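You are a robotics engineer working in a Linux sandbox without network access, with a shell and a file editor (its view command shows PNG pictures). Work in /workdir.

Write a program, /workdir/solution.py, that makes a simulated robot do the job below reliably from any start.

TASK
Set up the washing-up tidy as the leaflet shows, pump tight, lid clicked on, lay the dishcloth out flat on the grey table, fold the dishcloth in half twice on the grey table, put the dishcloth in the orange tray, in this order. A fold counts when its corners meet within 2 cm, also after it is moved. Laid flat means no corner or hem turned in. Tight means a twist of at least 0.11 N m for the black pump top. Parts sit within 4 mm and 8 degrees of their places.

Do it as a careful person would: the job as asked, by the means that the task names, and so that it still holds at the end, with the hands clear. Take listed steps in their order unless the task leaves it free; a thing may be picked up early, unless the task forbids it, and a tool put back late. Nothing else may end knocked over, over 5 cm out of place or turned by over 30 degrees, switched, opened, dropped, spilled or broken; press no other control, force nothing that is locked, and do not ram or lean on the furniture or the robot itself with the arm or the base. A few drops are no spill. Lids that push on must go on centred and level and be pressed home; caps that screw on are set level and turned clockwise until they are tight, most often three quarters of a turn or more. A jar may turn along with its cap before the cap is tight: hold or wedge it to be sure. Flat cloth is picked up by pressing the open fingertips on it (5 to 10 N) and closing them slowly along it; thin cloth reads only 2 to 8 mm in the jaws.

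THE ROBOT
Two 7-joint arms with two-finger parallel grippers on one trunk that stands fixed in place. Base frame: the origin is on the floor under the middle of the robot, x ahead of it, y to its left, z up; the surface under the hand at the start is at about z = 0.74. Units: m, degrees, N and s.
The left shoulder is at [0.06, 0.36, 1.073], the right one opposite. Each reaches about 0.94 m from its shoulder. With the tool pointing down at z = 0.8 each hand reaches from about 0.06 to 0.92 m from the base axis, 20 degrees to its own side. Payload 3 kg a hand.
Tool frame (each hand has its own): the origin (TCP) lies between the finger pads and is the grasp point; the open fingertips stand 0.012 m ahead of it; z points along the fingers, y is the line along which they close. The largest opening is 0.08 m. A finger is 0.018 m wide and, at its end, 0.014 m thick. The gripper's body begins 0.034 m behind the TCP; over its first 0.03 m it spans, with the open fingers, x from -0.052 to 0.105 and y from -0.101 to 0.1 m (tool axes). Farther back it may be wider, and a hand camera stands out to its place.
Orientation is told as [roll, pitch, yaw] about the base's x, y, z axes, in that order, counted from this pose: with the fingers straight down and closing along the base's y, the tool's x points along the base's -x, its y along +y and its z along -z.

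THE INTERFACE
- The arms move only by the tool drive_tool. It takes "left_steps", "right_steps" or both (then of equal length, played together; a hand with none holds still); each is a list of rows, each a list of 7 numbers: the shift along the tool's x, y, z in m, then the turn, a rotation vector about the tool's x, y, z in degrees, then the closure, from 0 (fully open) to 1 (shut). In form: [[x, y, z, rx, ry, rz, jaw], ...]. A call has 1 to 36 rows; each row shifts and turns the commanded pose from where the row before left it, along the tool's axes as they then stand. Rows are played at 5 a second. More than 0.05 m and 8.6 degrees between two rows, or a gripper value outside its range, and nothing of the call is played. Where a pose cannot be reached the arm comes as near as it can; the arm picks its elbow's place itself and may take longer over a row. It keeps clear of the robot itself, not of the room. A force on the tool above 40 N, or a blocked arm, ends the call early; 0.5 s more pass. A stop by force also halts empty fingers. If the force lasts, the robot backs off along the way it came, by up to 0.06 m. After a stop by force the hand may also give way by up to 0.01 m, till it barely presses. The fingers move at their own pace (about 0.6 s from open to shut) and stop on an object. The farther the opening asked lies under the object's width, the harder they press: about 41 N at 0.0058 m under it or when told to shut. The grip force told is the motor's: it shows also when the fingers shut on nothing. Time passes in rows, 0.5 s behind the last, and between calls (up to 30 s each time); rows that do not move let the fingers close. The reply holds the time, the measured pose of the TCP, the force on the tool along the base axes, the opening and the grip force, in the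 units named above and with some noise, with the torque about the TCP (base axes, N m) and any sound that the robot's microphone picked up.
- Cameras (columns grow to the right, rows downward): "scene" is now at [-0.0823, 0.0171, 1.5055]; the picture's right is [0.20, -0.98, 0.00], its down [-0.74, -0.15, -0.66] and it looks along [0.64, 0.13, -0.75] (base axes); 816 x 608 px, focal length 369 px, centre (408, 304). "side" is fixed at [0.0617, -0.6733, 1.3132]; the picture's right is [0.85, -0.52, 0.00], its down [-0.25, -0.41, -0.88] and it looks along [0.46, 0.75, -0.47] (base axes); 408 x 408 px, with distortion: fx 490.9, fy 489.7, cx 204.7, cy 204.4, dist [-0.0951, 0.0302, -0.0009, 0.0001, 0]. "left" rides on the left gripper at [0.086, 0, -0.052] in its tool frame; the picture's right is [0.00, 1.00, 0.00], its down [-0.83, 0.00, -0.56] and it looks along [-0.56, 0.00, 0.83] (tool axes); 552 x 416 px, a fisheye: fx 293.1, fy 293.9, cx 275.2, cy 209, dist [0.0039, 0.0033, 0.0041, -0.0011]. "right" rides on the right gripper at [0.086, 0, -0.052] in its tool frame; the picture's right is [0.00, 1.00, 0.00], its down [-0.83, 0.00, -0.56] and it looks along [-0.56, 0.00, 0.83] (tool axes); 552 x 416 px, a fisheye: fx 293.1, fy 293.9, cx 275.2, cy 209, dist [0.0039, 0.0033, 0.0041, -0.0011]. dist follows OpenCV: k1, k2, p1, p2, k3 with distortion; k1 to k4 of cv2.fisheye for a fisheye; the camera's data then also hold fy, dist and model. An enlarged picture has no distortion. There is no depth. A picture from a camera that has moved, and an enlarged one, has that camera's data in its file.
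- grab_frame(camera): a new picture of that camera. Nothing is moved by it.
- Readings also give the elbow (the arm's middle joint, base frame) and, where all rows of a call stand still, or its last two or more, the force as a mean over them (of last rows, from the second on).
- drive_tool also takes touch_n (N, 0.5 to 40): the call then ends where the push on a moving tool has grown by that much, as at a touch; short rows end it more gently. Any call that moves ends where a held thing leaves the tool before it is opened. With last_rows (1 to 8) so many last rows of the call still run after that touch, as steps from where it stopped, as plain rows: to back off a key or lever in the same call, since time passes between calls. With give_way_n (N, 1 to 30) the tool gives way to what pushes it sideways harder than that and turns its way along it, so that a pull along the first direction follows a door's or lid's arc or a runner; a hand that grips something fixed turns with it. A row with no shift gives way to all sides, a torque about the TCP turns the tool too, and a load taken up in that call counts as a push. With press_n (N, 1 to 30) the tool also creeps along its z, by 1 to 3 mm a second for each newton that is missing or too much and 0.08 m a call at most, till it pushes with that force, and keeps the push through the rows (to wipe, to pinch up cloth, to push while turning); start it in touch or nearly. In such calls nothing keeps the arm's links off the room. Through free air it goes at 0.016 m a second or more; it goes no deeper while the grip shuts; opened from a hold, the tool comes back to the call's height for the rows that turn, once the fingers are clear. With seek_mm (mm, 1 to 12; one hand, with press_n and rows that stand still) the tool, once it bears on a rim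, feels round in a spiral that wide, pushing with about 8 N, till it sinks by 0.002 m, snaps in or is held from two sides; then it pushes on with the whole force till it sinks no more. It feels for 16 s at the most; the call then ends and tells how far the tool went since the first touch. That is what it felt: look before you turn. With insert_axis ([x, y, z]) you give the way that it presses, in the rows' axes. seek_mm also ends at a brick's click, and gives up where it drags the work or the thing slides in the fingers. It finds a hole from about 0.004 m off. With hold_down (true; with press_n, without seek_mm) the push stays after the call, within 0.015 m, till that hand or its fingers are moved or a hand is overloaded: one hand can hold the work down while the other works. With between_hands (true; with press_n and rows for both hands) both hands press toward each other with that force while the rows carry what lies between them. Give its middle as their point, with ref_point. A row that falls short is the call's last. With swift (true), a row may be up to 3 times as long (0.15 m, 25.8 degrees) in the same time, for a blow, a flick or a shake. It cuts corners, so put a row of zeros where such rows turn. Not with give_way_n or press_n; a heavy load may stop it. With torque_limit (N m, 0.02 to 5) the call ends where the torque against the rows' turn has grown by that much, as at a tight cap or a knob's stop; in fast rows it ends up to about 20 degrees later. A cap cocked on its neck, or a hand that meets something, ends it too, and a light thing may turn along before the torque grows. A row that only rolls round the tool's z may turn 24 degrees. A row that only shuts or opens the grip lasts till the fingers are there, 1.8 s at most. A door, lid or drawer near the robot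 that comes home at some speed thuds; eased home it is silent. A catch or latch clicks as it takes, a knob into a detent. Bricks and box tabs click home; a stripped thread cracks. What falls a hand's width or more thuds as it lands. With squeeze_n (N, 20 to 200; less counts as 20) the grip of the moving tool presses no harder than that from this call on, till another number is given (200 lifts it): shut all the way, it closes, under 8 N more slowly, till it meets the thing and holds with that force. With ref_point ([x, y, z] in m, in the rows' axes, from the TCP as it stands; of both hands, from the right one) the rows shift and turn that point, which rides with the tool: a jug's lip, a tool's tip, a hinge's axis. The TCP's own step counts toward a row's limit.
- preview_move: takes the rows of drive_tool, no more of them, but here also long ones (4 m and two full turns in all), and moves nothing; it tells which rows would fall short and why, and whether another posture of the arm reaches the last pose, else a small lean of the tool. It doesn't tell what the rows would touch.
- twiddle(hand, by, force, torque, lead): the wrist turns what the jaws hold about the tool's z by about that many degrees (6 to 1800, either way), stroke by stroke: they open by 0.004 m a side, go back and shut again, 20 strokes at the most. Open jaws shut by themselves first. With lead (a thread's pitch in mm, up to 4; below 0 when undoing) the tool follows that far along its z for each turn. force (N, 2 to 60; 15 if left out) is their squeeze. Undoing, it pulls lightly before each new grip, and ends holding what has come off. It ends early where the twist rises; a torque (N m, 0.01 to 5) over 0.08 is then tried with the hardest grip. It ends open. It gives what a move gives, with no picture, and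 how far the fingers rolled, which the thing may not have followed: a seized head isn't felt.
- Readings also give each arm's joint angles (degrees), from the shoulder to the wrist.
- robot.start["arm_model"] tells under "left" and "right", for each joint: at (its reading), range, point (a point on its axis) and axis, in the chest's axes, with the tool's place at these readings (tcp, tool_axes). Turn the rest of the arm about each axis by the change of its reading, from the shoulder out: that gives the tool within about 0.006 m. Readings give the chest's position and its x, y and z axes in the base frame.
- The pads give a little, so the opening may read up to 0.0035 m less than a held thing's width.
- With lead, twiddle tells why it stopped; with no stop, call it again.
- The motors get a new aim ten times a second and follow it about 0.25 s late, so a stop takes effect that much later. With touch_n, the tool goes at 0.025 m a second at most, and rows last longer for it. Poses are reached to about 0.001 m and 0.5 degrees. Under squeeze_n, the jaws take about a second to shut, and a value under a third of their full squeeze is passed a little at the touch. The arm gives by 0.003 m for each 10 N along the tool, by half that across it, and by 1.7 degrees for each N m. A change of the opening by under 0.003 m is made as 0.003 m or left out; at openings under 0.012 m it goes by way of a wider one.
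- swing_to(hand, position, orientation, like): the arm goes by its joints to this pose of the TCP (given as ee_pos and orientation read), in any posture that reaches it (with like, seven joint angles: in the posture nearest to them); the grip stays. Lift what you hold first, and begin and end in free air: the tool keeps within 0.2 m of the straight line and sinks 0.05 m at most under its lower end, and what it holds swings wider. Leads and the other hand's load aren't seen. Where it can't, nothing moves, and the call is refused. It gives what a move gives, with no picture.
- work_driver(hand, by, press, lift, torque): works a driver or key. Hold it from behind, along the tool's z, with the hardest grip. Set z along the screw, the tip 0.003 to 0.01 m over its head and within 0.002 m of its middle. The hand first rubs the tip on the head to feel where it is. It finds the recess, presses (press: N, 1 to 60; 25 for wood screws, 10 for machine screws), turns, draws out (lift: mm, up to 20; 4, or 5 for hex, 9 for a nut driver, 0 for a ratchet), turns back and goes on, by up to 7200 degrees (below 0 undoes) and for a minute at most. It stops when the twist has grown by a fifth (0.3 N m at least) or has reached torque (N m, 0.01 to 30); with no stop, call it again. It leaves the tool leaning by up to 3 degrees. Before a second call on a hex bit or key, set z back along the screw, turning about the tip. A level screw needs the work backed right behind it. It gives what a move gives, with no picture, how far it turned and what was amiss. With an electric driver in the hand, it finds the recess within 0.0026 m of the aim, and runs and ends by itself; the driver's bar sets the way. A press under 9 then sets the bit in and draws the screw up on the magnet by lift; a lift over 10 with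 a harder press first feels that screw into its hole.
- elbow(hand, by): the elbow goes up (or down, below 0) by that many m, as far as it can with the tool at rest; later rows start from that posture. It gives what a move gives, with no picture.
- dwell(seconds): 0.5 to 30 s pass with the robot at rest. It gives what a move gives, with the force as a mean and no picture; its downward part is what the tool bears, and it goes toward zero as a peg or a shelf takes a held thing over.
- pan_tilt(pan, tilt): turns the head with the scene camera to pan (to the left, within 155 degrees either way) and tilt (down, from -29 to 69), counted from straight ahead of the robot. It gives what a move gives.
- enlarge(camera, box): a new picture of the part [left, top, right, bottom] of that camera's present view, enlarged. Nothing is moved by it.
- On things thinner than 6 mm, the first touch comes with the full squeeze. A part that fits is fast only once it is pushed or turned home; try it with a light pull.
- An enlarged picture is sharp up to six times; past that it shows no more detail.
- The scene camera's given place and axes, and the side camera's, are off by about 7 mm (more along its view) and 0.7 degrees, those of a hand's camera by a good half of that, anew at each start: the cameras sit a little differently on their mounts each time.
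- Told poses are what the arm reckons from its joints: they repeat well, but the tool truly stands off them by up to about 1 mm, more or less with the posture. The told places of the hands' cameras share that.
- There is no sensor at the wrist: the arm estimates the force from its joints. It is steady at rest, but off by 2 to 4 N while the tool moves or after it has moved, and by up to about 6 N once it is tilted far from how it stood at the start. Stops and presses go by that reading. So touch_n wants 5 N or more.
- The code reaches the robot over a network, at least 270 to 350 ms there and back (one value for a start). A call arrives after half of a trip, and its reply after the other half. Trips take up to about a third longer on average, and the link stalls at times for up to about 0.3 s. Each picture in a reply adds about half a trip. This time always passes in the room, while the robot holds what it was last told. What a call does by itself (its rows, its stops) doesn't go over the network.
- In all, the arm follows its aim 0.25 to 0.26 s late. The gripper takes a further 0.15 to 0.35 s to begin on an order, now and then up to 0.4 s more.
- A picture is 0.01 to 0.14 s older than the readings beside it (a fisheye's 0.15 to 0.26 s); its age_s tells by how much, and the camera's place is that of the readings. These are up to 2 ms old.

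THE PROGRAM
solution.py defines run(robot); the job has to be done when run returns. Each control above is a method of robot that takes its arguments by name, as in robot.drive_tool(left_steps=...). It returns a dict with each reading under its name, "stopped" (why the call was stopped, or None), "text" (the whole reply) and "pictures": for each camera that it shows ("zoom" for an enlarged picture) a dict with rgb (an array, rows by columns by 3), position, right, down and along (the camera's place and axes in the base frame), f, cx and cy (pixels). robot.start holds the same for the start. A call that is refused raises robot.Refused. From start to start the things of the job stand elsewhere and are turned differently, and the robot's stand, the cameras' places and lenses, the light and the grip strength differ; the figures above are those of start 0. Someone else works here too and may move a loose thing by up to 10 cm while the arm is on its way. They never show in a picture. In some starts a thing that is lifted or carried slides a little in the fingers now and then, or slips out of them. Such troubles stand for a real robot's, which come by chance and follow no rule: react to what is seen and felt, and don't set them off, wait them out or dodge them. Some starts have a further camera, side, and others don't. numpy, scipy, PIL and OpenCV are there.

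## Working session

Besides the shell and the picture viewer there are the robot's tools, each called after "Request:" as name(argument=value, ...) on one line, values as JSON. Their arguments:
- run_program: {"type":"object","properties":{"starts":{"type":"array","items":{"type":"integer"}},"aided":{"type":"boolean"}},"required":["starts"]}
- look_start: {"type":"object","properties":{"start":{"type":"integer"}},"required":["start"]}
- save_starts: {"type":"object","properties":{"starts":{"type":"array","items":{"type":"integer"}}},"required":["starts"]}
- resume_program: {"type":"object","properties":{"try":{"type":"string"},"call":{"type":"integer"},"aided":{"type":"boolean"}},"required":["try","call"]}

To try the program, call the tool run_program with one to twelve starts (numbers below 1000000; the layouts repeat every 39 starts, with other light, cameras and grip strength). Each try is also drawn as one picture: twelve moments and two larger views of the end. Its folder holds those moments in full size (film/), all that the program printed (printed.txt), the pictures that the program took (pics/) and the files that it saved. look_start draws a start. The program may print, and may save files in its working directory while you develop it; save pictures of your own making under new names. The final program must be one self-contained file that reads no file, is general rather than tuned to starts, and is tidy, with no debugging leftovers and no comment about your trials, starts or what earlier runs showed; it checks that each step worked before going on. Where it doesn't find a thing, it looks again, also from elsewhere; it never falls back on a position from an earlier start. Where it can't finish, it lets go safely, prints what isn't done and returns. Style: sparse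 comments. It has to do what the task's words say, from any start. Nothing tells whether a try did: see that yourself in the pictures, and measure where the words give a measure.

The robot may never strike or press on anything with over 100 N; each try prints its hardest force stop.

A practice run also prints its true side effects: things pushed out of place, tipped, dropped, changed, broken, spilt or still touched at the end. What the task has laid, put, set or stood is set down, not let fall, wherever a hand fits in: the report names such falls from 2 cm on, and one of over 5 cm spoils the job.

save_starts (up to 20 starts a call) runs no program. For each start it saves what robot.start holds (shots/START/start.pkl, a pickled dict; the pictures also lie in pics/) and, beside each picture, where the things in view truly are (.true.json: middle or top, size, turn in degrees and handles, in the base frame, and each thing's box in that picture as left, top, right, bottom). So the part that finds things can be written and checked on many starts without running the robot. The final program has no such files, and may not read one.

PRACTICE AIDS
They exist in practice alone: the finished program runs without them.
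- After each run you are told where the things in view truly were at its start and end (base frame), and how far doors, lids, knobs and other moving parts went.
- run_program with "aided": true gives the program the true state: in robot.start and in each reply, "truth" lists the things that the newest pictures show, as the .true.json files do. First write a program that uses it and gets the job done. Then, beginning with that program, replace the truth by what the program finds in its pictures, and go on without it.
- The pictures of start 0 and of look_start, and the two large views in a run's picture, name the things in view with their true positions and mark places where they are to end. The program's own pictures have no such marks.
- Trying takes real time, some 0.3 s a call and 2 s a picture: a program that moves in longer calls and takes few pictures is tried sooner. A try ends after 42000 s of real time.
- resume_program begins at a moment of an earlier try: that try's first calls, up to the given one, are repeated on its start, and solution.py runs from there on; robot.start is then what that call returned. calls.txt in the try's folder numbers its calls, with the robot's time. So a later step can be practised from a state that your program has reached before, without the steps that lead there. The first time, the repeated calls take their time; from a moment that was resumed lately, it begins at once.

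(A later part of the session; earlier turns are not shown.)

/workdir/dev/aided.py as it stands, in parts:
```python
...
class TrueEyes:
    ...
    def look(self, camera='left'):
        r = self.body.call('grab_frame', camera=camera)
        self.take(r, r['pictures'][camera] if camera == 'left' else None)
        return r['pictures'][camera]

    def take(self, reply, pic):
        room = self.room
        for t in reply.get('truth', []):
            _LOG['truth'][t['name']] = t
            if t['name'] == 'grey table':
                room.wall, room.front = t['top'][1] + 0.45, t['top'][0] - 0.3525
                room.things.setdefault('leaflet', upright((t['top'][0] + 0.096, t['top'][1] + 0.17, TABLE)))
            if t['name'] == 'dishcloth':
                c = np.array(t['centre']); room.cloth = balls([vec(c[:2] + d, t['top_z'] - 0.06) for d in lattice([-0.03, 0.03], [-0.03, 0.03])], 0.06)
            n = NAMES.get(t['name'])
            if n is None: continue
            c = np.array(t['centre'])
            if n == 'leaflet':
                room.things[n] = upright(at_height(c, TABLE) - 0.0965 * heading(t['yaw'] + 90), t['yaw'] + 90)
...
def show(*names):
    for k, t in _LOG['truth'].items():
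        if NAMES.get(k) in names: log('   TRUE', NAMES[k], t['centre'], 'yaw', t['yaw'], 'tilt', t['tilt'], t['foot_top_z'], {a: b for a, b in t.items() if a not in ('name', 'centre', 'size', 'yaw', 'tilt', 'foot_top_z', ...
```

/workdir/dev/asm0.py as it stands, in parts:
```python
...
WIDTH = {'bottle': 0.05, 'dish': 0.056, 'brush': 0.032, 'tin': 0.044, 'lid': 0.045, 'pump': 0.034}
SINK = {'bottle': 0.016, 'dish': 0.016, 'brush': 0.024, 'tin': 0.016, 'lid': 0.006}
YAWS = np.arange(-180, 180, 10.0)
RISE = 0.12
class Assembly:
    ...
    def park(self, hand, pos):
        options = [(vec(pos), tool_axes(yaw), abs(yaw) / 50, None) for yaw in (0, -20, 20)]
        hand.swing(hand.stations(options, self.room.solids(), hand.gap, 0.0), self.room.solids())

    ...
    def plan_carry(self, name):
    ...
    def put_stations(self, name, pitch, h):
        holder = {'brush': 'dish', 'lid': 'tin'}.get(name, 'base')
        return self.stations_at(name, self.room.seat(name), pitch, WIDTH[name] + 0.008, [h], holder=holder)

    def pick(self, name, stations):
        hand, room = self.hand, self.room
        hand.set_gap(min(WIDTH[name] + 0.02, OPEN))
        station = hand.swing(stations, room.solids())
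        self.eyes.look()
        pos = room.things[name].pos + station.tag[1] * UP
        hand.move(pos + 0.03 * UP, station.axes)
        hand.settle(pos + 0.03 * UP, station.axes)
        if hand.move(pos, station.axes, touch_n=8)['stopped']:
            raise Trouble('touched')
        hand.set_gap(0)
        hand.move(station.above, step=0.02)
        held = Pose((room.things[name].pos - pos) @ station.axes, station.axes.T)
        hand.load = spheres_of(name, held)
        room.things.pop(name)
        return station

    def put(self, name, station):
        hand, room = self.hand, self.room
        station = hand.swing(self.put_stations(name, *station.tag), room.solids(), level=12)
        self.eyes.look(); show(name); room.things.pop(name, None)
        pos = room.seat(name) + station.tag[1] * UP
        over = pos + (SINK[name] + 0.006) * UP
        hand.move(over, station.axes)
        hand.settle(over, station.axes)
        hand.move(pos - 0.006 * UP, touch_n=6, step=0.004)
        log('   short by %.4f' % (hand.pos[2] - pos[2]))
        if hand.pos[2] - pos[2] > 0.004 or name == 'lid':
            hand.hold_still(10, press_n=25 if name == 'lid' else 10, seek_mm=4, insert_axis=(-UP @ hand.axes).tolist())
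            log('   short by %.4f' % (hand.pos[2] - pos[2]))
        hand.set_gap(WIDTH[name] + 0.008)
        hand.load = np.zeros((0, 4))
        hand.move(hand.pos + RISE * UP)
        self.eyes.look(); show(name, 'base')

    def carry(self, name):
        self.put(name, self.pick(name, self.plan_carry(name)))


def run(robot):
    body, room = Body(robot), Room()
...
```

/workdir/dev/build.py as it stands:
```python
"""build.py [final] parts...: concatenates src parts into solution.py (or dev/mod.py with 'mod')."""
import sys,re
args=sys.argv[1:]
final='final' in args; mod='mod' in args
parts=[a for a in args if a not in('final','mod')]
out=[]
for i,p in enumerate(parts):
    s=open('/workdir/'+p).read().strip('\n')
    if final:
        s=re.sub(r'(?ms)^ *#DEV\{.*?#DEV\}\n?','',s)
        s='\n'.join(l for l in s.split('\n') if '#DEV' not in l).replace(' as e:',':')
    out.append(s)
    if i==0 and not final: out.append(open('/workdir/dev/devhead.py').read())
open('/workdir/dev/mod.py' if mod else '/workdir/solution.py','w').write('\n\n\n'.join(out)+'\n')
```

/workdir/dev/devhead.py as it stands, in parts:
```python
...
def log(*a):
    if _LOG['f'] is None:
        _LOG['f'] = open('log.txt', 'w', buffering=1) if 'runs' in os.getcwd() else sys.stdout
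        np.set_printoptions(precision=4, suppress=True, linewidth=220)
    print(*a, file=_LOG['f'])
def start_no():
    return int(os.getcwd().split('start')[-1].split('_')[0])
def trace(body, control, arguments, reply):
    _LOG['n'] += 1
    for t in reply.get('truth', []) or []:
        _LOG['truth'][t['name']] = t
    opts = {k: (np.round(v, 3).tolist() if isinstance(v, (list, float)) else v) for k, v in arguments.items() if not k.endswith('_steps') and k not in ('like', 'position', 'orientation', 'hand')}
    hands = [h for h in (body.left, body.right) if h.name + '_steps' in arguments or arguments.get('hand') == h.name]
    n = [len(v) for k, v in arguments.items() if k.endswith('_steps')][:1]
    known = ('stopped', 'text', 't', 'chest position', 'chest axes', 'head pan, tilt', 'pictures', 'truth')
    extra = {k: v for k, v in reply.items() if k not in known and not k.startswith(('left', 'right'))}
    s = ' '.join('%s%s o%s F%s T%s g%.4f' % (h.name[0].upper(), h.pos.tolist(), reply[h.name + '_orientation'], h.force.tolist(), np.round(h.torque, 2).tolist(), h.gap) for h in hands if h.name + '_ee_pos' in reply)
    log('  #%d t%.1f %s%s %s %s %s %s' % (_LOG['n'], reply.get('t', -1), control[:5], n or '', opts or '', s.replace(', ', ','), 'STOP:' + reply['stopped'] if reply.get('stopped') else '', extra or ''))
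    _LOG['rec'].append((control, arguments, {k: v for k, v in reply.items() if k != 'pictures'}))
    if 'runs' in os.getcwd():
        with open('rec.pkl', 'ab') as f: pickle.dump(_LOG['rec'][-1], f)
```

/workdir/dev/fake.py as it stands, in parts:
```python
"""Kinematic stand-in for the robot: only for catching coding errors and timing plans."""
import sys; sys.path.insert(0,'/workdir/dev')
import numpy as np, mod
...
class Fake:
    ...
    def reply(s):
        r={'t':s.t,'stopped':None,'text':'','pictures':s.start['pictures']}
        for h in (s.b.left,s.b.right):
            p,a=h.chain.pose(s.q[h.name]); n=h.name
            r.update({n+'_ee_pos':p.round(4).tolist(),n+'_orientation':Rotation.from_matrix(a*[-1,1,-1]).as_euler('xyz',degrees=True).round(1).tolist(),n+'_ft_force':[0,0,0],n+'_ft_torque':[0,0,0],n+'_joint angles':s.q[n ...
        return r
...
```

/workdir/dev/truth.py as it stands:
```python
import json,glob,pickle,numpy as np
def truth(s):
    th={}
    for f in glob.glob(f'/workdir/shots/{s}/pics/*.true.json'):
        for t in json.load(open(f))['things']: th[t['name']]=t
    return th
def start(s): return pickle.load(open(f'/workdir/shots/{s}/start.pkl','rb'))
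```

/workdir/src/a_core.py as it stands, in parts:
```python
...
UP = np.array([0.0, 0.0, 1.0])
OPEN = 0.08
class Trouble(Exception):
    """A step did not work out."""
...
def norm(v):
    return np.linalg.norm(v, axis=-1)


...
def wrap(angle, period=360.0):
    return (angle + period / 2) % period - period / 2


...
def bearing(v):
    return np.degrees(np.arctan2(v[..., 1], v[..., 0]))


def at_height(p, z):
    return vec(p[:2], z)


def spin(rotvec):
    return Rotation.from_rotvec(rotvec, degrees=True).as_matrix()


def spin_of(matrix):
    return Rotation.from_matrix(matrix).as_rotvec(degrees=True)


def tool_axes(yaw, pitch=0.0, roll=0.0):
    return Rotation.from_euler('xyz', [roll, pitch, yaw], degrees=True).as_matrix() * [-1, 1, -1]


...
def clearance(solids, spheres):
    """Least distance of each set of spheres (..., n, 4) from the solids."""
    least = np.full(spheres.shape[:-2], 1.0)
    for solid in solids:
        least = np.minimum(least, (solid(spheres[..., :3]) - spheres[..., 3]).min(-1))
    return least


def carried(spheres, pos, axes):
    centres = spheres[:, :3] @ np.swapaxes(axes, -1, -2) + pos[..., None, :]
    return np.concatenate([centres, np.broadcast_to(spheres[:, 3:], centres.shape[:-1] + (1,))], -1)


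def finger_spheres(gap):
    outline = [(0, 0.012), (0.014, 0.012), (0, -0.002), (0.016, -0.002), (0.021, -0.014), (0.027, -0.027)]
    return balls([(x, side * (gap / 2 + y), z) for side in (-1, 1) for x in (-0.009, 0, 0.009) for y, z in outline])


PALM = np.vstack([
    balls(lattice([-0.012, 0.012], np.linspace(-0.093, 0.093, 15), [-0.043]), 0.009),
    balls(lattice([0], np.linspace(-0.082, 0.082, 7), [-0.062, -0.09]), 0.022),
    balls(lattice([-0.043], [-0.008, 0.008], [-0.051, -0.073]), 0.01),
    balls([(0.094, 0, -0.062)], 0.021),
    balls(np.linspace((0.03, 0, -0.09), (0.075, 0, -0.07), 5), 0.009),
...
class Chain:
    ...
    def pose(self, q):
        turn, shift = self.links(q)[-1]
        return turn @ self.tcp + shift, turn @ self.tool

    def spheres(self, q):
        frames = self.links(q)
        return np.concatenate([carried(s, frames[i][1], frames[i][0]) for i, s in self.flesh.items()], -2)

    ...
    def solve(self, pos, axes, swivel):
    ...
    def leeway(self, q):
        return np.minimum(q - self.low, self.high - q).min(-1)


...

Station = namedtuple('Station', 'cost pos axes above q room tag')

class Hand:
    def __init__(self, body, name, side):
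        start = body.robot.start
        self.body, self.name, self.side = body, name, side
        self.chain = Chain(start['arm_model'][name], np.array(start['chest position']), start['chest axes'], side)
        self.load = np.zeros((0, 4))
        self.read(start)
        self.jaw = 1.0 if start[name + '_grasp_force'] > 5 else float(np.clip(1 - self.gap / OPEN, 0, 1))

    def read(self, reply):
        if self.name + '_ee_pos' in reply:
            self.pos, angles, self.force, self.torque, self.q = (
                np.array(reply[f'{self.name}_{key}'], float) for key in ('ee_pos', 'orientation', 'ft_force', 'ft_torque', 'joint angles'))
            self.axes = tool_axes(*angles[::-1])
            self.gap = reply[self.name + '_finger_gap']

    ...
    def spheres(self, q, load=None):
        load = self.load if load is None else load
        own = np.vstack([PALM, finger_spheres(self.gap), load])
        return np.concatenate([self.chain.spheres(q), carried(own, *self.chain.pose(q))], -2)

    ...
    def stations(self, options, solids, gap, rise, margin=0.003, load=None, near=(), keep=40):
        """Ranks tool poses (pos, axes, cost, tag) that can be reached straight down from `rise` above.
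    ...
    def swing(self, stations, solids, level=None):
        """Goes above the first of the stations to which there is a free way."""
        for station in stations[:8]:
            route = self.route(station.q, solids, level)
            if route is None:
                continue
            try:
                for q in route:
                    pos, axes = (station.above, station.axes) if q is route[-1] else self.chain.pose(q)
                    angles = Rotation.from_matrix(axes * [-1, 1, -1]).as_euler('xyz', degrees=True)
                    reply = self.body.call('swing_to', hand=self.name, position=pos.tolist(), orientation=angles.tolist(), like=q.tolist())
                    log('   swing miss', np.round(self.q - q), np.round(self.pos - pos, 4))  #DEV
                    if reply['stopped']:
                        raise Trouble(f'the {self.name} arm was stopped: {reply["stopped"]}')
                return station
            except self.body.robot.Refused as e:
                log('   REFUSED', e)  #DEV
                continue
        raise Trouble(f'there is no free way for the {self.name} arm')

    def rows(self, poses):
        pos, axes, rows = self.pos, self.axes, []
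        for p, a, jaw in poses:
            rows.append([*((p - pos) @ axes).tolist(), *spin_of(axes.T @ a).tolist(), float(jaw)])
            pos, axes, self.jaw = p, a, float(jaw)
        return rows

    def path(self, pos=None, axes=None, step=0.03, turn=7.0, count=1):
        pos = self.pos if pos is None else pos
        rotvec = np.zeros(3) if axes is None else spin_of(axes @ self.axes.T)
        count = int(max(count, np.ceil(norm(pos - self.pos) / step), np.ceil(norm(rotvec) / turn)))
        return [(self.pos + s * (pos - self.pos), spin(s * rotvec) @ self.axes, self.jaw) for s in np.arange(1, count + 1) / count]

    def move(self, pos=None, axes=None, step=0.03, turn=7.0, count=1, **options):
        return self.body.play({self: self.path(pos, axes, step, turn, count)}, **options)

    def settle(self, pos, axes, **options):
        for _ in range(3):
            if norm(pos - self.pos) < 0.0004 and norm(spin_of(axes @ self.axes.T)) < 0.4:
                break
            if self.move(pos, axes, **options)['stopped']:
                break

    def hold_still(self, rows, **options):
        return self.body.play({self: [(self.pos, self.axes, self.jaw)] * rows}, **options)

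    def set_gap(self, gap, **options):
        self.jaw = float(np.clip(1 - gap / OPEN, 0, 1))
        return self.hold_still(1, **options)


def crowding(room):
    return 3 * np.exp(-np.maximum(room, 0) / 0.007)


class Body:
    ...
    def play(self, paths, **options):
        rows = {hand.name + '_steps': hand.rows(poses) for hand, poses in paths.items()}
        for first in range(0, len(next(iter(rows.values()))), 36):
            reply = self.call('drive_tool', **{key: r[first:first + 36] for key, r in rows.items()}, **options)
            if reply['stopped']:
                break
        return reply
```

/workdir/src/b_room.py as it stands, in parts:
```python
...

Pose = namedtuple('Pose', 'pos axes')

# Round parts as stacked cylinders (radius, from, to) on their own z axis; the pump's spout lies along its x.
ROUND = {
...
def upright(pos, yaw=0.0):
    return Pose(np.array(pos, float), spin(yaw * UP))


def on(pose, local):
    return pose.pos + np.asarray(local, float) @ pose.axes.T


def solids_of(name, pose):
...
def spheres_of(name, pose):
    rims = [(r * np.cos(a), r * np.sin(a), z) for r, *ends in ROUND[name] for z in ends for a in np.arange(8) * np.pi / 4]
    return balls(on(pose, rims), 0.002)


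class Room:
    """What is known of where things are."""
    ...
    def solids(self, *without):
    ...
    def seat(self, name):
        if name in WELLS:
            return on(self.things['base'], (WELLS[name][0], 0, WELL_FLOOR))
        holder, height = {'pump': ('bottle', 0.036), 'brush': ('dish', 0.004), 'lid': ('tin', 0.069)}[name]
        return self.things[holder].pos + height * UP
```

```bash
cd /workdir; python3 - <<'E'
s=open('src/a_core.py').read()
s=s.replace("""        self.read(start)
        self.jaw =""","""        self.read(start)
        self.aim = Pose(self.pos, self.axes)
        self.jaw =""")
s=s.replace("""Station = namedtuple('Station', 'cost pos axes above q room tag')""","""Pose = namedtuple('Pose', 'pos axes')
Station = namedtuple('Station', 'cost pos axes above q room tag')""")
s=s.replace("""                    log('   swing miss', np.round(self.q - q), np.round(self.pos - pos, 4))  #DEV
""","""                    self.aim = Pose(self.pos, self.axes) if reply['stopped'] else Pose(pos, axes)
""")
a=s.index("    def rows(self, poses):"); b=s.index("def crowding")
s=s[:a]+'''    def rows(self, poses):
        rows = []
        for pos, axes, jaw in poses:
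            rows.append([*((pos - self.aim.pos) @ self.aim.axes).tolist(), *spin_of(self.aim.axes.T @ axes).tolist(), float(jaw)])
            self.aim, self.jaw = Pose(pos, axes), float(jaw)
        return rows

    def resync(self, loaded):
        """The rows count from the commanded pose, which stops and presses shift."""
        if loaded or norm(self.aim.pos - self.pos) > 0.002 or norm(spin_of(self.aim.axes @ self.axes.T)) > 1.5:
            self.aim = Pose(self.pos, self.axes)

    def path(self, pos=None, axes=None, step=0.03, turn=7.0, count=1, start=None):
        start = start or self.aim
        shift = np.zeros(3) if pos is None else pos - start[0]
        rotvec = np.zeros(3) if axes is None else spin_of(axes @ start[1].T)
        count = int(max(count, np.ceil(norm(shift) / step), np.ceil(norm(rotvec) / turn)))
        return [(start[0] + s * shift, spin(s * rotvec) @ start[1], self.jaw) for s in np.arange(1, count + 1) / count]

    def move(self, pos=None, axes=None, step=0.03, turn=7.0, count=1, **options):
        return self.body.play({self: self.path(pos, axes, step, turn, count)}, **options)

    def set_gap(self, gap, **options):
        self.jaw = float(np.clip(1 - gap / OPEN, 0, 1))
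        return self.move(**options)

    def press(self, force, rows, **options):
        return self.move(count=rows, press_n=force, insert_axis=(-UP @ self.axes).tolist(), **options)


'''+s[b:]
s=s.replace("""            if reply['stopped']:
                break
        return reply
""","""            if reply['stopped']:
                break
        for hand in paths:
            hand.resync(reply['stopped'] or 'press_n' in options or 'give_way_n' in options)
        return reply
""")
open('src/a_core.py','w').write(s)
s=open('src/b_room.py').read()
s=s.replace("Pose = namedtuple('Pose', 'pos axes')\n\n","")
open('src/b_room.py','w').write(s)
s=open('dev/aided.py').read()
s=s.replace("t['top'][1] + 0.45,","t['top'][1] + 0.459,")
open('dev/aided.py','w').write(s)
s=open('dev/devhead.py').read()
s=s.replace("'STOP:' + reply['stopped'] if","'STOP:' + reply['stopped'].split('; the comm')[0].replace('stopped in ', '').replace('the force on the tool changed by as much as was asked', 'touch') if")
s=s.replace("'pictures', 'truth')","'pictures', 'truth', 'taken')")
s=s.replace("    log('  #%d","    extra.update({k[-10:]: v for k, v in reply.items() if k.endswith('mean force') and any(k.startswith(h.name) for h in hands) and 'press_n' in arguments})\n    log('  #%d")
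s=s.replace("k not in ('like', 'position', 'orientation', 'hand')","k not in ('like', 'position', 'orientation', 'hand', 'insert_axis')")
open('dev/devhead.py','w').write(s)

s=open('dev/asm0.py').read()
s=s[:s.index("    def pick(self")]+'''    def pick(self, name, stations):
        hand, room = self.hand, self.room
        hand.set_gap(min(WIDTH[name] + 0.02, OPEN))
        station = hand.swing(stations, room.solids())
        was = room.things[name]
        self.eyes.look()
        hand.move(station.pos + 0.06 * UP, touch_n=8)
        self.eyes.look()
        if norm(room.things[name].pos - was.pos) > 0.004:
            hand.move(station.above)
            return None
        if hand.move(station.pos, touch_n=8)['stopped']:
            raise Trouble('touched')
        hand.set_gap(0)
        show(name)
        hand.move(station.above, step=0.02)
        show(name)
        self.held = Pose((was.pos - station.pos) @ station.axes, station.axes.T @ was.axes)
        hand.load = spheres_of(name, self.held)
        room.things.pop(name)
        return station

    def put(self, name, station):
        hand, room = self.hand, self.room
        station = hand.swing(self.put_stations(name, *station.tag), room.solids(), level=12)
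        self.eyes.look(); show(name); room.things.pop(name, None)
        pos = room.seat(name) + station.tag[1] * UP
        hand.move(pos + (SINK[name] + 0.012) * UP, station.axes)
        hand.move(pos - 0.006 * UP, touch_n=6, step=0.004)
        log('   short by %.4f' % (hand.pos[2] - pos[2]))
        if hand.pos[2] - pos[2] > 0.003:
            hand.press(10, 10, seek_mm=4)
            log('   short by %.4f' % (hand.pos[2] - pos[2]))
        if name == 'lid':
            for f in (10, 20, 30):
                hand.press(f, 10); show(name, 'tin')
            hand.move(hand.pos + 0.01 * UP, step=0.002); show(name, 'tin')
            hand.move(pos - 0.006 * UP, touch_n=6, step=0.004)
        hand.set_gap(WIDTH[name] + 0.008)
        hand.load = np.zeros((0, 4))
        hand.move(hand.pos + RISE * UP)
        self.eyes.look(); show(name, 'base')

    def carry(self, name):
        station = None
        while not station:
            station = self.pick(name, self.plan_carry(name))
        self.put(name, station)

    def collar_grips(self, pose, pitch, yaws=YAWS):
        return [(on(pose, (0, 0, 0.062)), pose.axes @ tool_axes(yaw, pitch), 0, (pitch, yaw)) for yaw in yaws]

    def pump_puts(self, pitch, yaw):
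        options = [self.collar_grips(upright(self.room.seat('pump'), y), pitch, [yaw])[0] for y in YAWS]
        return self.hand.stations(options, self.room.solids('pump', 'bottle'), 0.06, 0.09, near=solids_of('bottle', self.room.things['bottle']))

    def plan_pump(self):
        pump, best = self.room.things['pump'], None
        lying = pump.axes[2, 2] < 0.7
        level = bearing(np.cross(UP, pump.axes[:, 2]) @ pump.axes) + 90
        for pitch in (45, 35, 55, -45, -35, -55, 25) if lying else (0, 15, -15, 30, -30):
            if best and best[0] < 5:
                break
            options = self.collar_grips(pump, pitch, (level, level + 180) if lying else [y for y in YAWS if abs(wrap(y, 180)) <= 45])
            picks = self.hand.stations(options, self.room.solids('pump'), 0.054, RISE, near=solids_of('pump', pump), margin=0.0015)
            puts = picks and self.pump_puts(*picks[0].tag)
            log('   pump pitch', pitch, picks and picks[0].cost, puts and puts[0].cost)
            if puts and (not best or picks[0].cost + puts[0].cost < best[0]):
                best = picks[0].cost + puts[0].cost, picks
        if not best:
            raise Trouble('the pump cannot be reached')
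        log('plan', 'pump', round(best[0], 2), best[1][0].tag, 'room %.4f' % best[1][0].room, np.round(best[1][0].q))
        return best[1]

    def fit_pump(self):
        hand, room = self.hand, self.room
        station = None
        while not station:
            station = self.pick('pump', self.plan_pump())
        station = hand.swing(self.pump_puts(*station.tag), room.solids())
        self.eyes.look(); show('pump', 'bottle'); room.things.pop('pump', None)
        hand.move(station.pos - 0.02 * UP, touch_n=5, step=0.004); show('pump', 'bottle')
        self.eyes.look()
        hand.press(8, 6); show('pump', 'bottle')
        if abs(station.tag[0]) > 20:
            hand.set_gap(0.06); show('pump', 'bottle')
            hand.load = np.zeros((0, 4))
            hand.move(hand.pos + 0.09 * UP)
            self.eyes.look(); show('pump', 'bottle')
            pump = room.things['pump']
            pump = upright(at_height(room.things['bottle'].pos, pump.pos[2]), bearing(pump.axes[:, 0]))
            options = self.collar_grips(pump, 0, [y for y in YAWS if abs(wrap(y, 180)) <= 45])
            station = hand.swing(hand.stations(options, room.solids('pump', 'bottle'), 0.06, 0.08), room.solids())
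            self.eyes.look()
            hand.move(station.pos, touch_n=6)
            hand.set_gap(0); show('pump', 'bottle')
        force = {0: 5, 1: 15, 2: 25}[start_no() // 39 % 3]
        hand.press(force, 6); show('pump', 'bottle')
        for stroke in range(6):
            for k in range(4):
                hand.move(axes=spin(-22.5 * UP) @ hand.axes, turn=5, press_n=force); show('pump', 'bottle')
            hand.set_gap(OPEN)
            hand.move(axes=spin(90 * UP) @ hand.axes, turn=8)
            hand.set_gap(0)
            hand.press(force, 4)
        hand.set_gap(OPEN)
        hand.move(hand.pos + 0.09 * UP)
        self.eyes.look(); show('pump', 'bottle', 'base')


def run(robot):
    body, room = Body(robot), Room()
    eyes = TrueEyes(body, room)
    job = Assembly(body, room, eyes)
    try:
        job.park(body.right, (0.38, -0.4, 1.1))
        job.park(body.left, (0.42, 0.3, 1.1))
        eyes.look('scene'); eyes.look()
        if start_no() % 39 in (4, 14):
            job.carry('tin'); job.carry('lid')
        else:
            job.carry('bottle'); job.fit_pump()
    except Trouble as e:
        log('TROUBLE', e); print('TROUBLE', e)
'''
open('dev/asm0.py','w').write(s)
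E
python3 dev/build.py mod src/a_core.py src/b_room.py dev/aided.py dev/asm0.py; cat > /tmp/t2.py <<'E'
import sys; sys.path.insert(0,'/workdir/dev')
from fake import *
import time
mod.start_no=lambda:0
for n in range(20):
    f=Fake(n); body,room=Body(f),Room(); eyes=TrueEyes(body,room); job=Assembly(body,room,eyes); t=time.time()
    out=[]; mod.log=lambda *a: out.append(' '.join(map(str,a))) if a[0] in('plan',) else None
    try:
        job.park(body.right,(0.38,-0.4,1.1)); job.park(body.left,(0.42,0.3,1.1))
        room.things['bottle']=upright(room.seat('bottle'))
        st=job.pick('pump',job.plan_pump()); body.left.swing(job.pump_puts(*st.tag),room.solids()); out.append(str(np.round(body.left.q)))
    except Trouble as e: out.append('TROUBLE '+str(e))
    print(n,'%.1fs'%(time.time()-t),'%.0f'%f.t,' | '.join(o.replace('plan ','').replace('np.float64','') for o in out))
E
python3 /tmp/t2.py
```

```text
0 0.1s 4 TROUBLE the pump cannot be reached
1 0.5s 15 pump 3.03 (-45, (426.0)) room 0.0026 [ 10.  20.  -1. 124.  31.  74.  25.] | [  33.   12.  -34.  132.  116.   17. -123.]
2 0.5s 19 pump 4.17 (-55, (294.0)) room 0.0025 [ 18.   1.   2. 152. -72.  34. -48.] | [ 55.  78. -77.  81.  22.  92. 104.]
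3 0.1s 4 TROUBLE the pump cannot be reached
4 0.5s 17 pump 2.82 (-45, (294.0)) room 0.0026 [-27.   4.  -2. 149.  56.  56.  32.] | [  2.  32.  -4. 102.  80.  21. -97.]
5 0.6s 17 pump 3.04 (-45, (294.0)) room 0.0026 [ -6.  24.   1. 118. -31.  77. -26.] | [   2.   21.   -2.  116.   63.   51. -121.]
6 0.2s 4 TROUBLE the pump cannot be reached
7 0.6s 17 pump 3.79 (-45, (294.0)) room 0.0026 [  6.   8.   1. 144. 101.  32.  40.] | [  -7.   18.    4.  122.  102.   13. -117.]
8 0.2s 4 TROUBLE the pump cannot be reached
9 0.2s 4 TROUBLE the pump cannot be reached
10 0.5s 15 pump 2.51 (0, (-180.0)) room 0.0025 [  2.   7.  -0. 133.   0.  40.  26.] | [-11.  23.  -0. 108.   0.  49.  49.]
11 0.4s 17 pump 3.62 (-55, (294.0)) room 0.0025 [  0.  27.   5. 115. -65.  34. -70.] | [  -2.   46.   -0.   73.  -16.  114. -197.]
12 0.1s 4 TROUBLE the pump cannot be reached
13 0.2s 4 TROUBLE the pump cannot be reached
14 0.4s 15 pump 5.64 (-55, (294.0)) room 0.0025 [-92.  -9.  96. 151. 156.   7.  36.] | [  -1.   26.    2.  110.  112.   22. -130.]
15 0.7s 15 pump 2.33 (0, (-180.0)) room 0.0029 [ -0.   1.  -0. 141.  -0.  38.  17.] | [  1.  19.  -0. 115.   0.  46.  41.]
16 0.4s 17 pump 2.84 (-55, (426.9369412083922)) room 0.0047 [   5.    9.   -2.  144. -116.   35.  -31.] | [ -10.   24.   -1.  115.   89.   42. -126.]
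17 0.1s 4 TROUBLE the pump cannot be reached
18 0.9s 19 pump 3.09 (-55, (294.0)) room 0.0025 [ -9.  -1.  -4. 153.  48.  48.  37.] | [  -4.   12.    2.  130.  121.   26. -141.]
19 0.6s 17 pump 3.4 (-45, (294.0)) room 0.0026 [-10.  23.  -1. 119.  21.  80.  18.] | [  -1.   30.   -3.  106.   82.   22. -102.]
```

```bash
cd /workdir; cat > /tmp/t3.py <<'E'
import sys; sys.path.insert(0,'/workdir/dev')
from fake import *
np.set_printoptions(precision=3,suppress=True,linewidth=200)
for n in (0,3,6,8,9,12,13,17):
    f=Fake(n); body,room=Body(f),Room(); eyes=TrueEyes(body,room); job=Assembly(body,room,eyes); h=body.left
    body.right.q=np.array([-6.8, -43.0, -0.2, 153.0, -0.4, 69.9, -6.9]); body.right.pos,body.right.axes=body.right.chain.pose(body.right.q)
    room.things['bottle']=upright(room.seat('bottle'))
    pump=room.things['pump']; print(n,pump.pos,'head dir',bearing(pump.axes[:,2]).round(),'wall',room.wall)
    level = bearing(np.cross(UP, pump.axes[:, 2]) @ pump.axes) + 90
    for pitch in (-35,-45,-55,-70,45,60):
        for p,a,_,tag in job.collar_grips(pump,pitch,(level,level+180)):
            if a[2,2]>0: continue
            S=carried(np.vstack([PALM,finger_spheres(0.054)]),p,a)
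            d={k:float(clearance(solids_of(k,v),S).round(3)) for k,v in room.things.items() if k!='pump'}
            d['env']=float(clearance(room.solids(*room.things),S).round(3))
            o=[]
            for sw in (0,-0.07,-0.15,0.07):
                q=h.chain.solve(p[None],a[None],np.array([sw]))[0]; o.append('%.0f/%.0fmm/%.0f'%(h.chain.leeway(q),norm(h.chain.pose(q)[0]-p)*1000,1000*clearance(room.solids(),h.chain.spheres(q))))
            print('   ',pitch,{k:v for k,v in d.items() if v<0.0015},o,np.round(q))
E
python3 /tmp/t3.py
```

```text
0 [0.643 0.354 0.757] head dir -154.0 wall 0.599
    -35 {'dish': -0.008, 'brush': -0.017, 'env': 0.001} ['28/0mm/23', '8/0mm/23', '24/0mm/23', '26/0mm/23'] [ -16.   35.   24.  135. -138.   52.  -23.]
    -45 {'dish': 0.001, 'brush': -0.011} ['32/0mm/42', '28/0mm/42', '-1/0mm/32', '32/0mm/42'] [ -21.   34.   25.  132. -132.   40.  -31.]
    -55 {'brush': -0.003} ['42/0mm/58', '33/0mm/58', '9/0mm/58', '42/0mm/58'] [ -24.   35.   26.  129. -122.   30.  -44.]
    -70 {} ['41/0mm/71', '28/0mm/71', '1/0mm/71', '47/0mm/44'] [-27.  36.  25. 127. -92.  20. -74.]
    45 {'dish': -0.016, 'brush': -0.011, 'env': -0.026} ['9/0mm/42', '25/0mm/42', '-1/0mm/32', '-2/0mm/42'] [ -21.   34.   25.  132. -132.   40. -211.]
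    60 {'dish': -0.025} ['-14/0mm/62', '5/0mm/62', '26/0mm/62', '-9/0mm/53'] [ -25.   35.   25.  128. -114.   26.  128.]
3 [0.641 0.268 0.757] head dir 139.0 wall 0.549
    -35 {'base': 0.001, 'bottle': -0.011, 'block': -0.02, 'env': 0.001} ['37/0mm/-8', '33/0mm/-8', '28/0mm/-8', '38/0mm/-8'] [-26.  37.  24. 129. 126.  33.   6.]
    -45 {'block': -0.018} ['41/0mm/9', '39/0mm/9', '30/0mm/9', '40/0mm/9'] [-23.  36.  25. 126. 124.  20.  12.]
    -55 {'block': -0.013} ['48/0mm/26', '46/0mm/26', '31/0mm/26', '42/0mm/26'] [-19.  37.  26. 123. 114.   9.  25.]
    -70 {'block': 0.001} ['43/0mm/50', '48/0mm/50', '31/0mm/50', '18/0mm/39'] [-16.  35.  24. 133.  40.  -2. 101.]
    45 {'block': -0.015, 'env': -0.026} ['41/0mm/9', '39/0mm/9', '30/0mm/9', '40/0mm/9'] [ -23.   36.   25.  126.  124.   20. -168.]
    60 {'block': -0.013} ['49/0mm/35', '47/0mm/35', '31/0mm/35', '37/0mm/35'] [ -17.   37.   26.  123.  103.    4. -142.]
6 [0.374 0.448 0.757] head dir 6.0 wall 0.549
    -35 {'block': -0.009, 'env': -0.017} ['59/0mm/20', '55/0mm/30', '43/0mm/30', '55/0mm/-54'] [-35.  44.  24. 114. -19.  83.   9.]
    -45 {'block': -0.002, 'env': -0.015} ['51/0mm/23', '51/0mm/34', '49/0mm/34', '52/0mm/-51'] [-38.  38.  25. 122. -20.  71.   9.]
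    -55 {'env': -0.014} ['43/0mm/25', '43/0mm/36', '45/0mm/36', '44/0mm/-49'] [-42.  33.  27. 130. -22.  58.  10.]
    -70 {'env': -0.012} ['31/0mm/28', '32/0mm/40', '30/0mm/40', '33/0mm/-49'] [-48.  27.  30. 141. -29.  39.  14.]
    45 {'block': -0.002, 'env': -0.026} ['26/0mm/23', '14/0mm/34', '-0/0mm/34', '38/0mm/-51'] [ -38.   38.   25.  122.  -20.   71. -171.]
    60 {'env': -0.013} ['26/0mm/26', '11/0mm/37', '-4/0mm/37', '40/0mm/-49'] [ -44.   30.   28.  134.  -24.   52. -169.]
8 [0.377 0.23  0.757] head dir -101.0 wall 0.599
    -35 {'env': -0.013} ['39/0mm/51', '37/0mm/43', '28/0mm/-45', '40/0mm/51'] [ 23.  35.  25. 134. -57.  74.  -5.]
    -45 {'env': -0.008} ['33/0mm/69', '11/0mm/53', '30/0mm/-36', '35/0mm/69'] [ 16.  30.  27. 139. -58.  63.  -6.]
    -55 {'env': -0.003} ['29/0mm/72', '14/0mm/65', '25/0mm/-30', '30/0mm/72'] [  9.  27.  30. 144. -60.  52.  -8.]
    -70 {} ['23/0mm/77', '17/0mm/77', '22/0mm/-30', '-13/0mm/77'] [ 177.  -24. -147.  149.  -64.   36.  -11.]
    45 {'env': -0.026} ['15/0mm/69', '5/0mm/53', '-14/0mm/-37', '23/0mm/69'] [  16.   30.   27.  139.  -58.   63. -186.]
    60 {'env': -0.001} ['12/0mm/74', '-3/0mm/70', '-1/0mm/-28', '20/0mm/74'] [   5.   25.   31.  146.  -62.   47. -189.]
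9 [0.678 0.521 0.777] head dir -65.0 wall 0.549
    -35 {'base': -0.01, 'bottle': -0.047, 'block': -0.011, 'env': -0.016} ['24/0mm/-8', '16/0mm/-22', '2/0mm/-50', '13/0mm/-8'] [ -17.   86.   51.   55. -103.  122.  -37.]
    -45 {'base': -0.011, 'bottle': -0.024, 'block': -0.012, 'env': -0.005} ['32/0mm/3', '26/0mm/3', '9/0mm/-20', '24/0mm/3'] [-17.  75.  38.  65. -82. 107. -33.]
    -55 {'base': -0.006, 'block': -0.013} ['38/0mm/22', '34/0mm/22', '-1/0mm/-15', '32/0mm/19'] [-19.  67.  33.  73. -72.  94. -32.]
    -70 {'block': -0.011} ['46/0mm/57', '41/0mm/57', '21/0mm/51', '41/0mm/-5'] [-23.  58.  29.  83. -61.  76. -34.]
    45 {'base': -0.005, 'bottle': -0.024, 'block': -0.012, 'env': -0.056} ['-10/0mm/3', '-10/0mm/3', '6/0mm/-20', '-4/0mm/3'] [ -17.   75.   38.   64.  -82.  107. -213.]
    60 {'base': -0.014, 'block': -0.011, 'env': -0.028} ['-11/0mm/33', '-9/0mm/33', '10/0mm/13', '-4/0mm/11'] [ -20.   64.   31.   76.  -68.   88. -213.]
12 [0.451 0.418 0.757] head dir 43.0 wall 0.549
    -35 {'dish': -0.005, 'env': -0.069} ['54/0mm/-61', '50/0mm/-48', '36/0mm/-42', '50/0mm/-97'] [-43.  49.  24. 105.   2.  81.  23.]
    -45 {'env': -0.054} ['60/0mm/-38', '56/0mm/-31', '43/0mm/-31', '56/0mm/-82'] [-44.  43.  24. 113.   1.  69.  24.]
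    -55 {'env': -0.043} ['53/0mm/-18', '54/0mm/-18', '49/0mm/-18', '52/0mm/-71'] [-44.  37.  26. 122.  -2.  57.  26.]
    -70 {'env': -0.022} ['42/0mm/5', '43/0mm/5', '46/0mm/5', '42/0mm/-58'] [-46.  32.  28. 132. -10.  38.  33.]
    45 {'env': -0.054} ['40/0mm/-38', '29/0mm/-31', '18/0mm/-31', '53/0mm/-82'] [ -44.   43.   24.  113.    1.   69. -156.]
    60 {'env': -0.036} ['42/0mm/-10', '30/0mm/-10', '18/0mm/-10', '49/0mm/-66'] [ -45.   35.   26.  125.   -4.   50. -153.]
13 [0.579 0.287 0.757] head dir 68.0 wall 0.599
    -35 {'base': 0.001, 'bottle': -0.003, 'block': -0.025, 'env': 0.001} ['51/0mm/-6', '47/0mm/-6', '33/0mm/-6', '48/0mm/-6'] [-33.  51.  24. 101.  27.  67.  37.]
    -45 {'block': -0.02} ['56/0mm/12', '52/0mm/12', '38/0mm/12', '52/0mm/8'] [-32.  47.  24. 107.  23.  57.  40.]
    -55 {'block': -0.018} ['60/0mm/30', '56/0mm/30', '43/0mm/30', '56/0mm/21'] [-30.  43.  25. 113.  18.  48.  45.]
    -70 {'block': -0.013} ['55/0mm/48', '57/0mm/48', '47/0mm/48', '54/0mm/36'] [-28.  39.  25. 120.   4.  34.  58.]
    45 {'block': -0.017, 'env': -0.026} ['56/0mm/12', '50/0mm/12', '38/0mm/12', '53/0mm/8'] [ -32.   46.   24.  107.   23.   57. -140.]
    60 {'block': -0.005} ['60/0mm/37', '54/0mm/37', '45/0mm/37', '58/0mm/27'] [ -29.   41.   25.  116.   14.   43. -132.]
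17 [0.437 0.196 0.757] head dir 2.0 wall 0.549
    -35 {'env': -0.014} ['50/0mm/35', '46/0mm/35', '30/0mm/35', '46/0mm/35'] [-8. 53. 25. 97. -3. 87. 22.]
    -45 {'env': -0.009} ['57/0mm/57', '53/0mm/57', '39/0mm/57', '53/0mm/57'] [ -8.  46.  25. 107.  -4.  74.  22.]
    -55 {'env': -0.004} ['59/0mm/72', '58/0mm/72', '46/0mm/72', '58/0mm/71'] [ -9.  40.  25. 116.  -7.  61.  23.]
    -70 {} ['46/0mm/77', '48/0mm/77', '50/0mm/74', '47/0mm/70'] [-10.  34.  27. 127. -13.  42.  28.]
    45 {'lid': 0.001, 'env': -0.026} ['38/0mm/58', '27/0mm/58', '14/0mm/58', '51/0mm/58'] [  -8.   46.   25.  107.   -4.   74. -158.]
    60 {'lid': 0.0, 'env': -0.002} ['39/0mm/74', '27/0mm/74', '15/0mm/74', '53/0mm/71'] [  -9.   38.   26.  120.   -8.   55. -156.]
```

```bash
cd /workdir; python3 dev/build.py src/a_core.py src/b_room.py dev/aided.py dev/asm0.py
```

```text
(no output)
```

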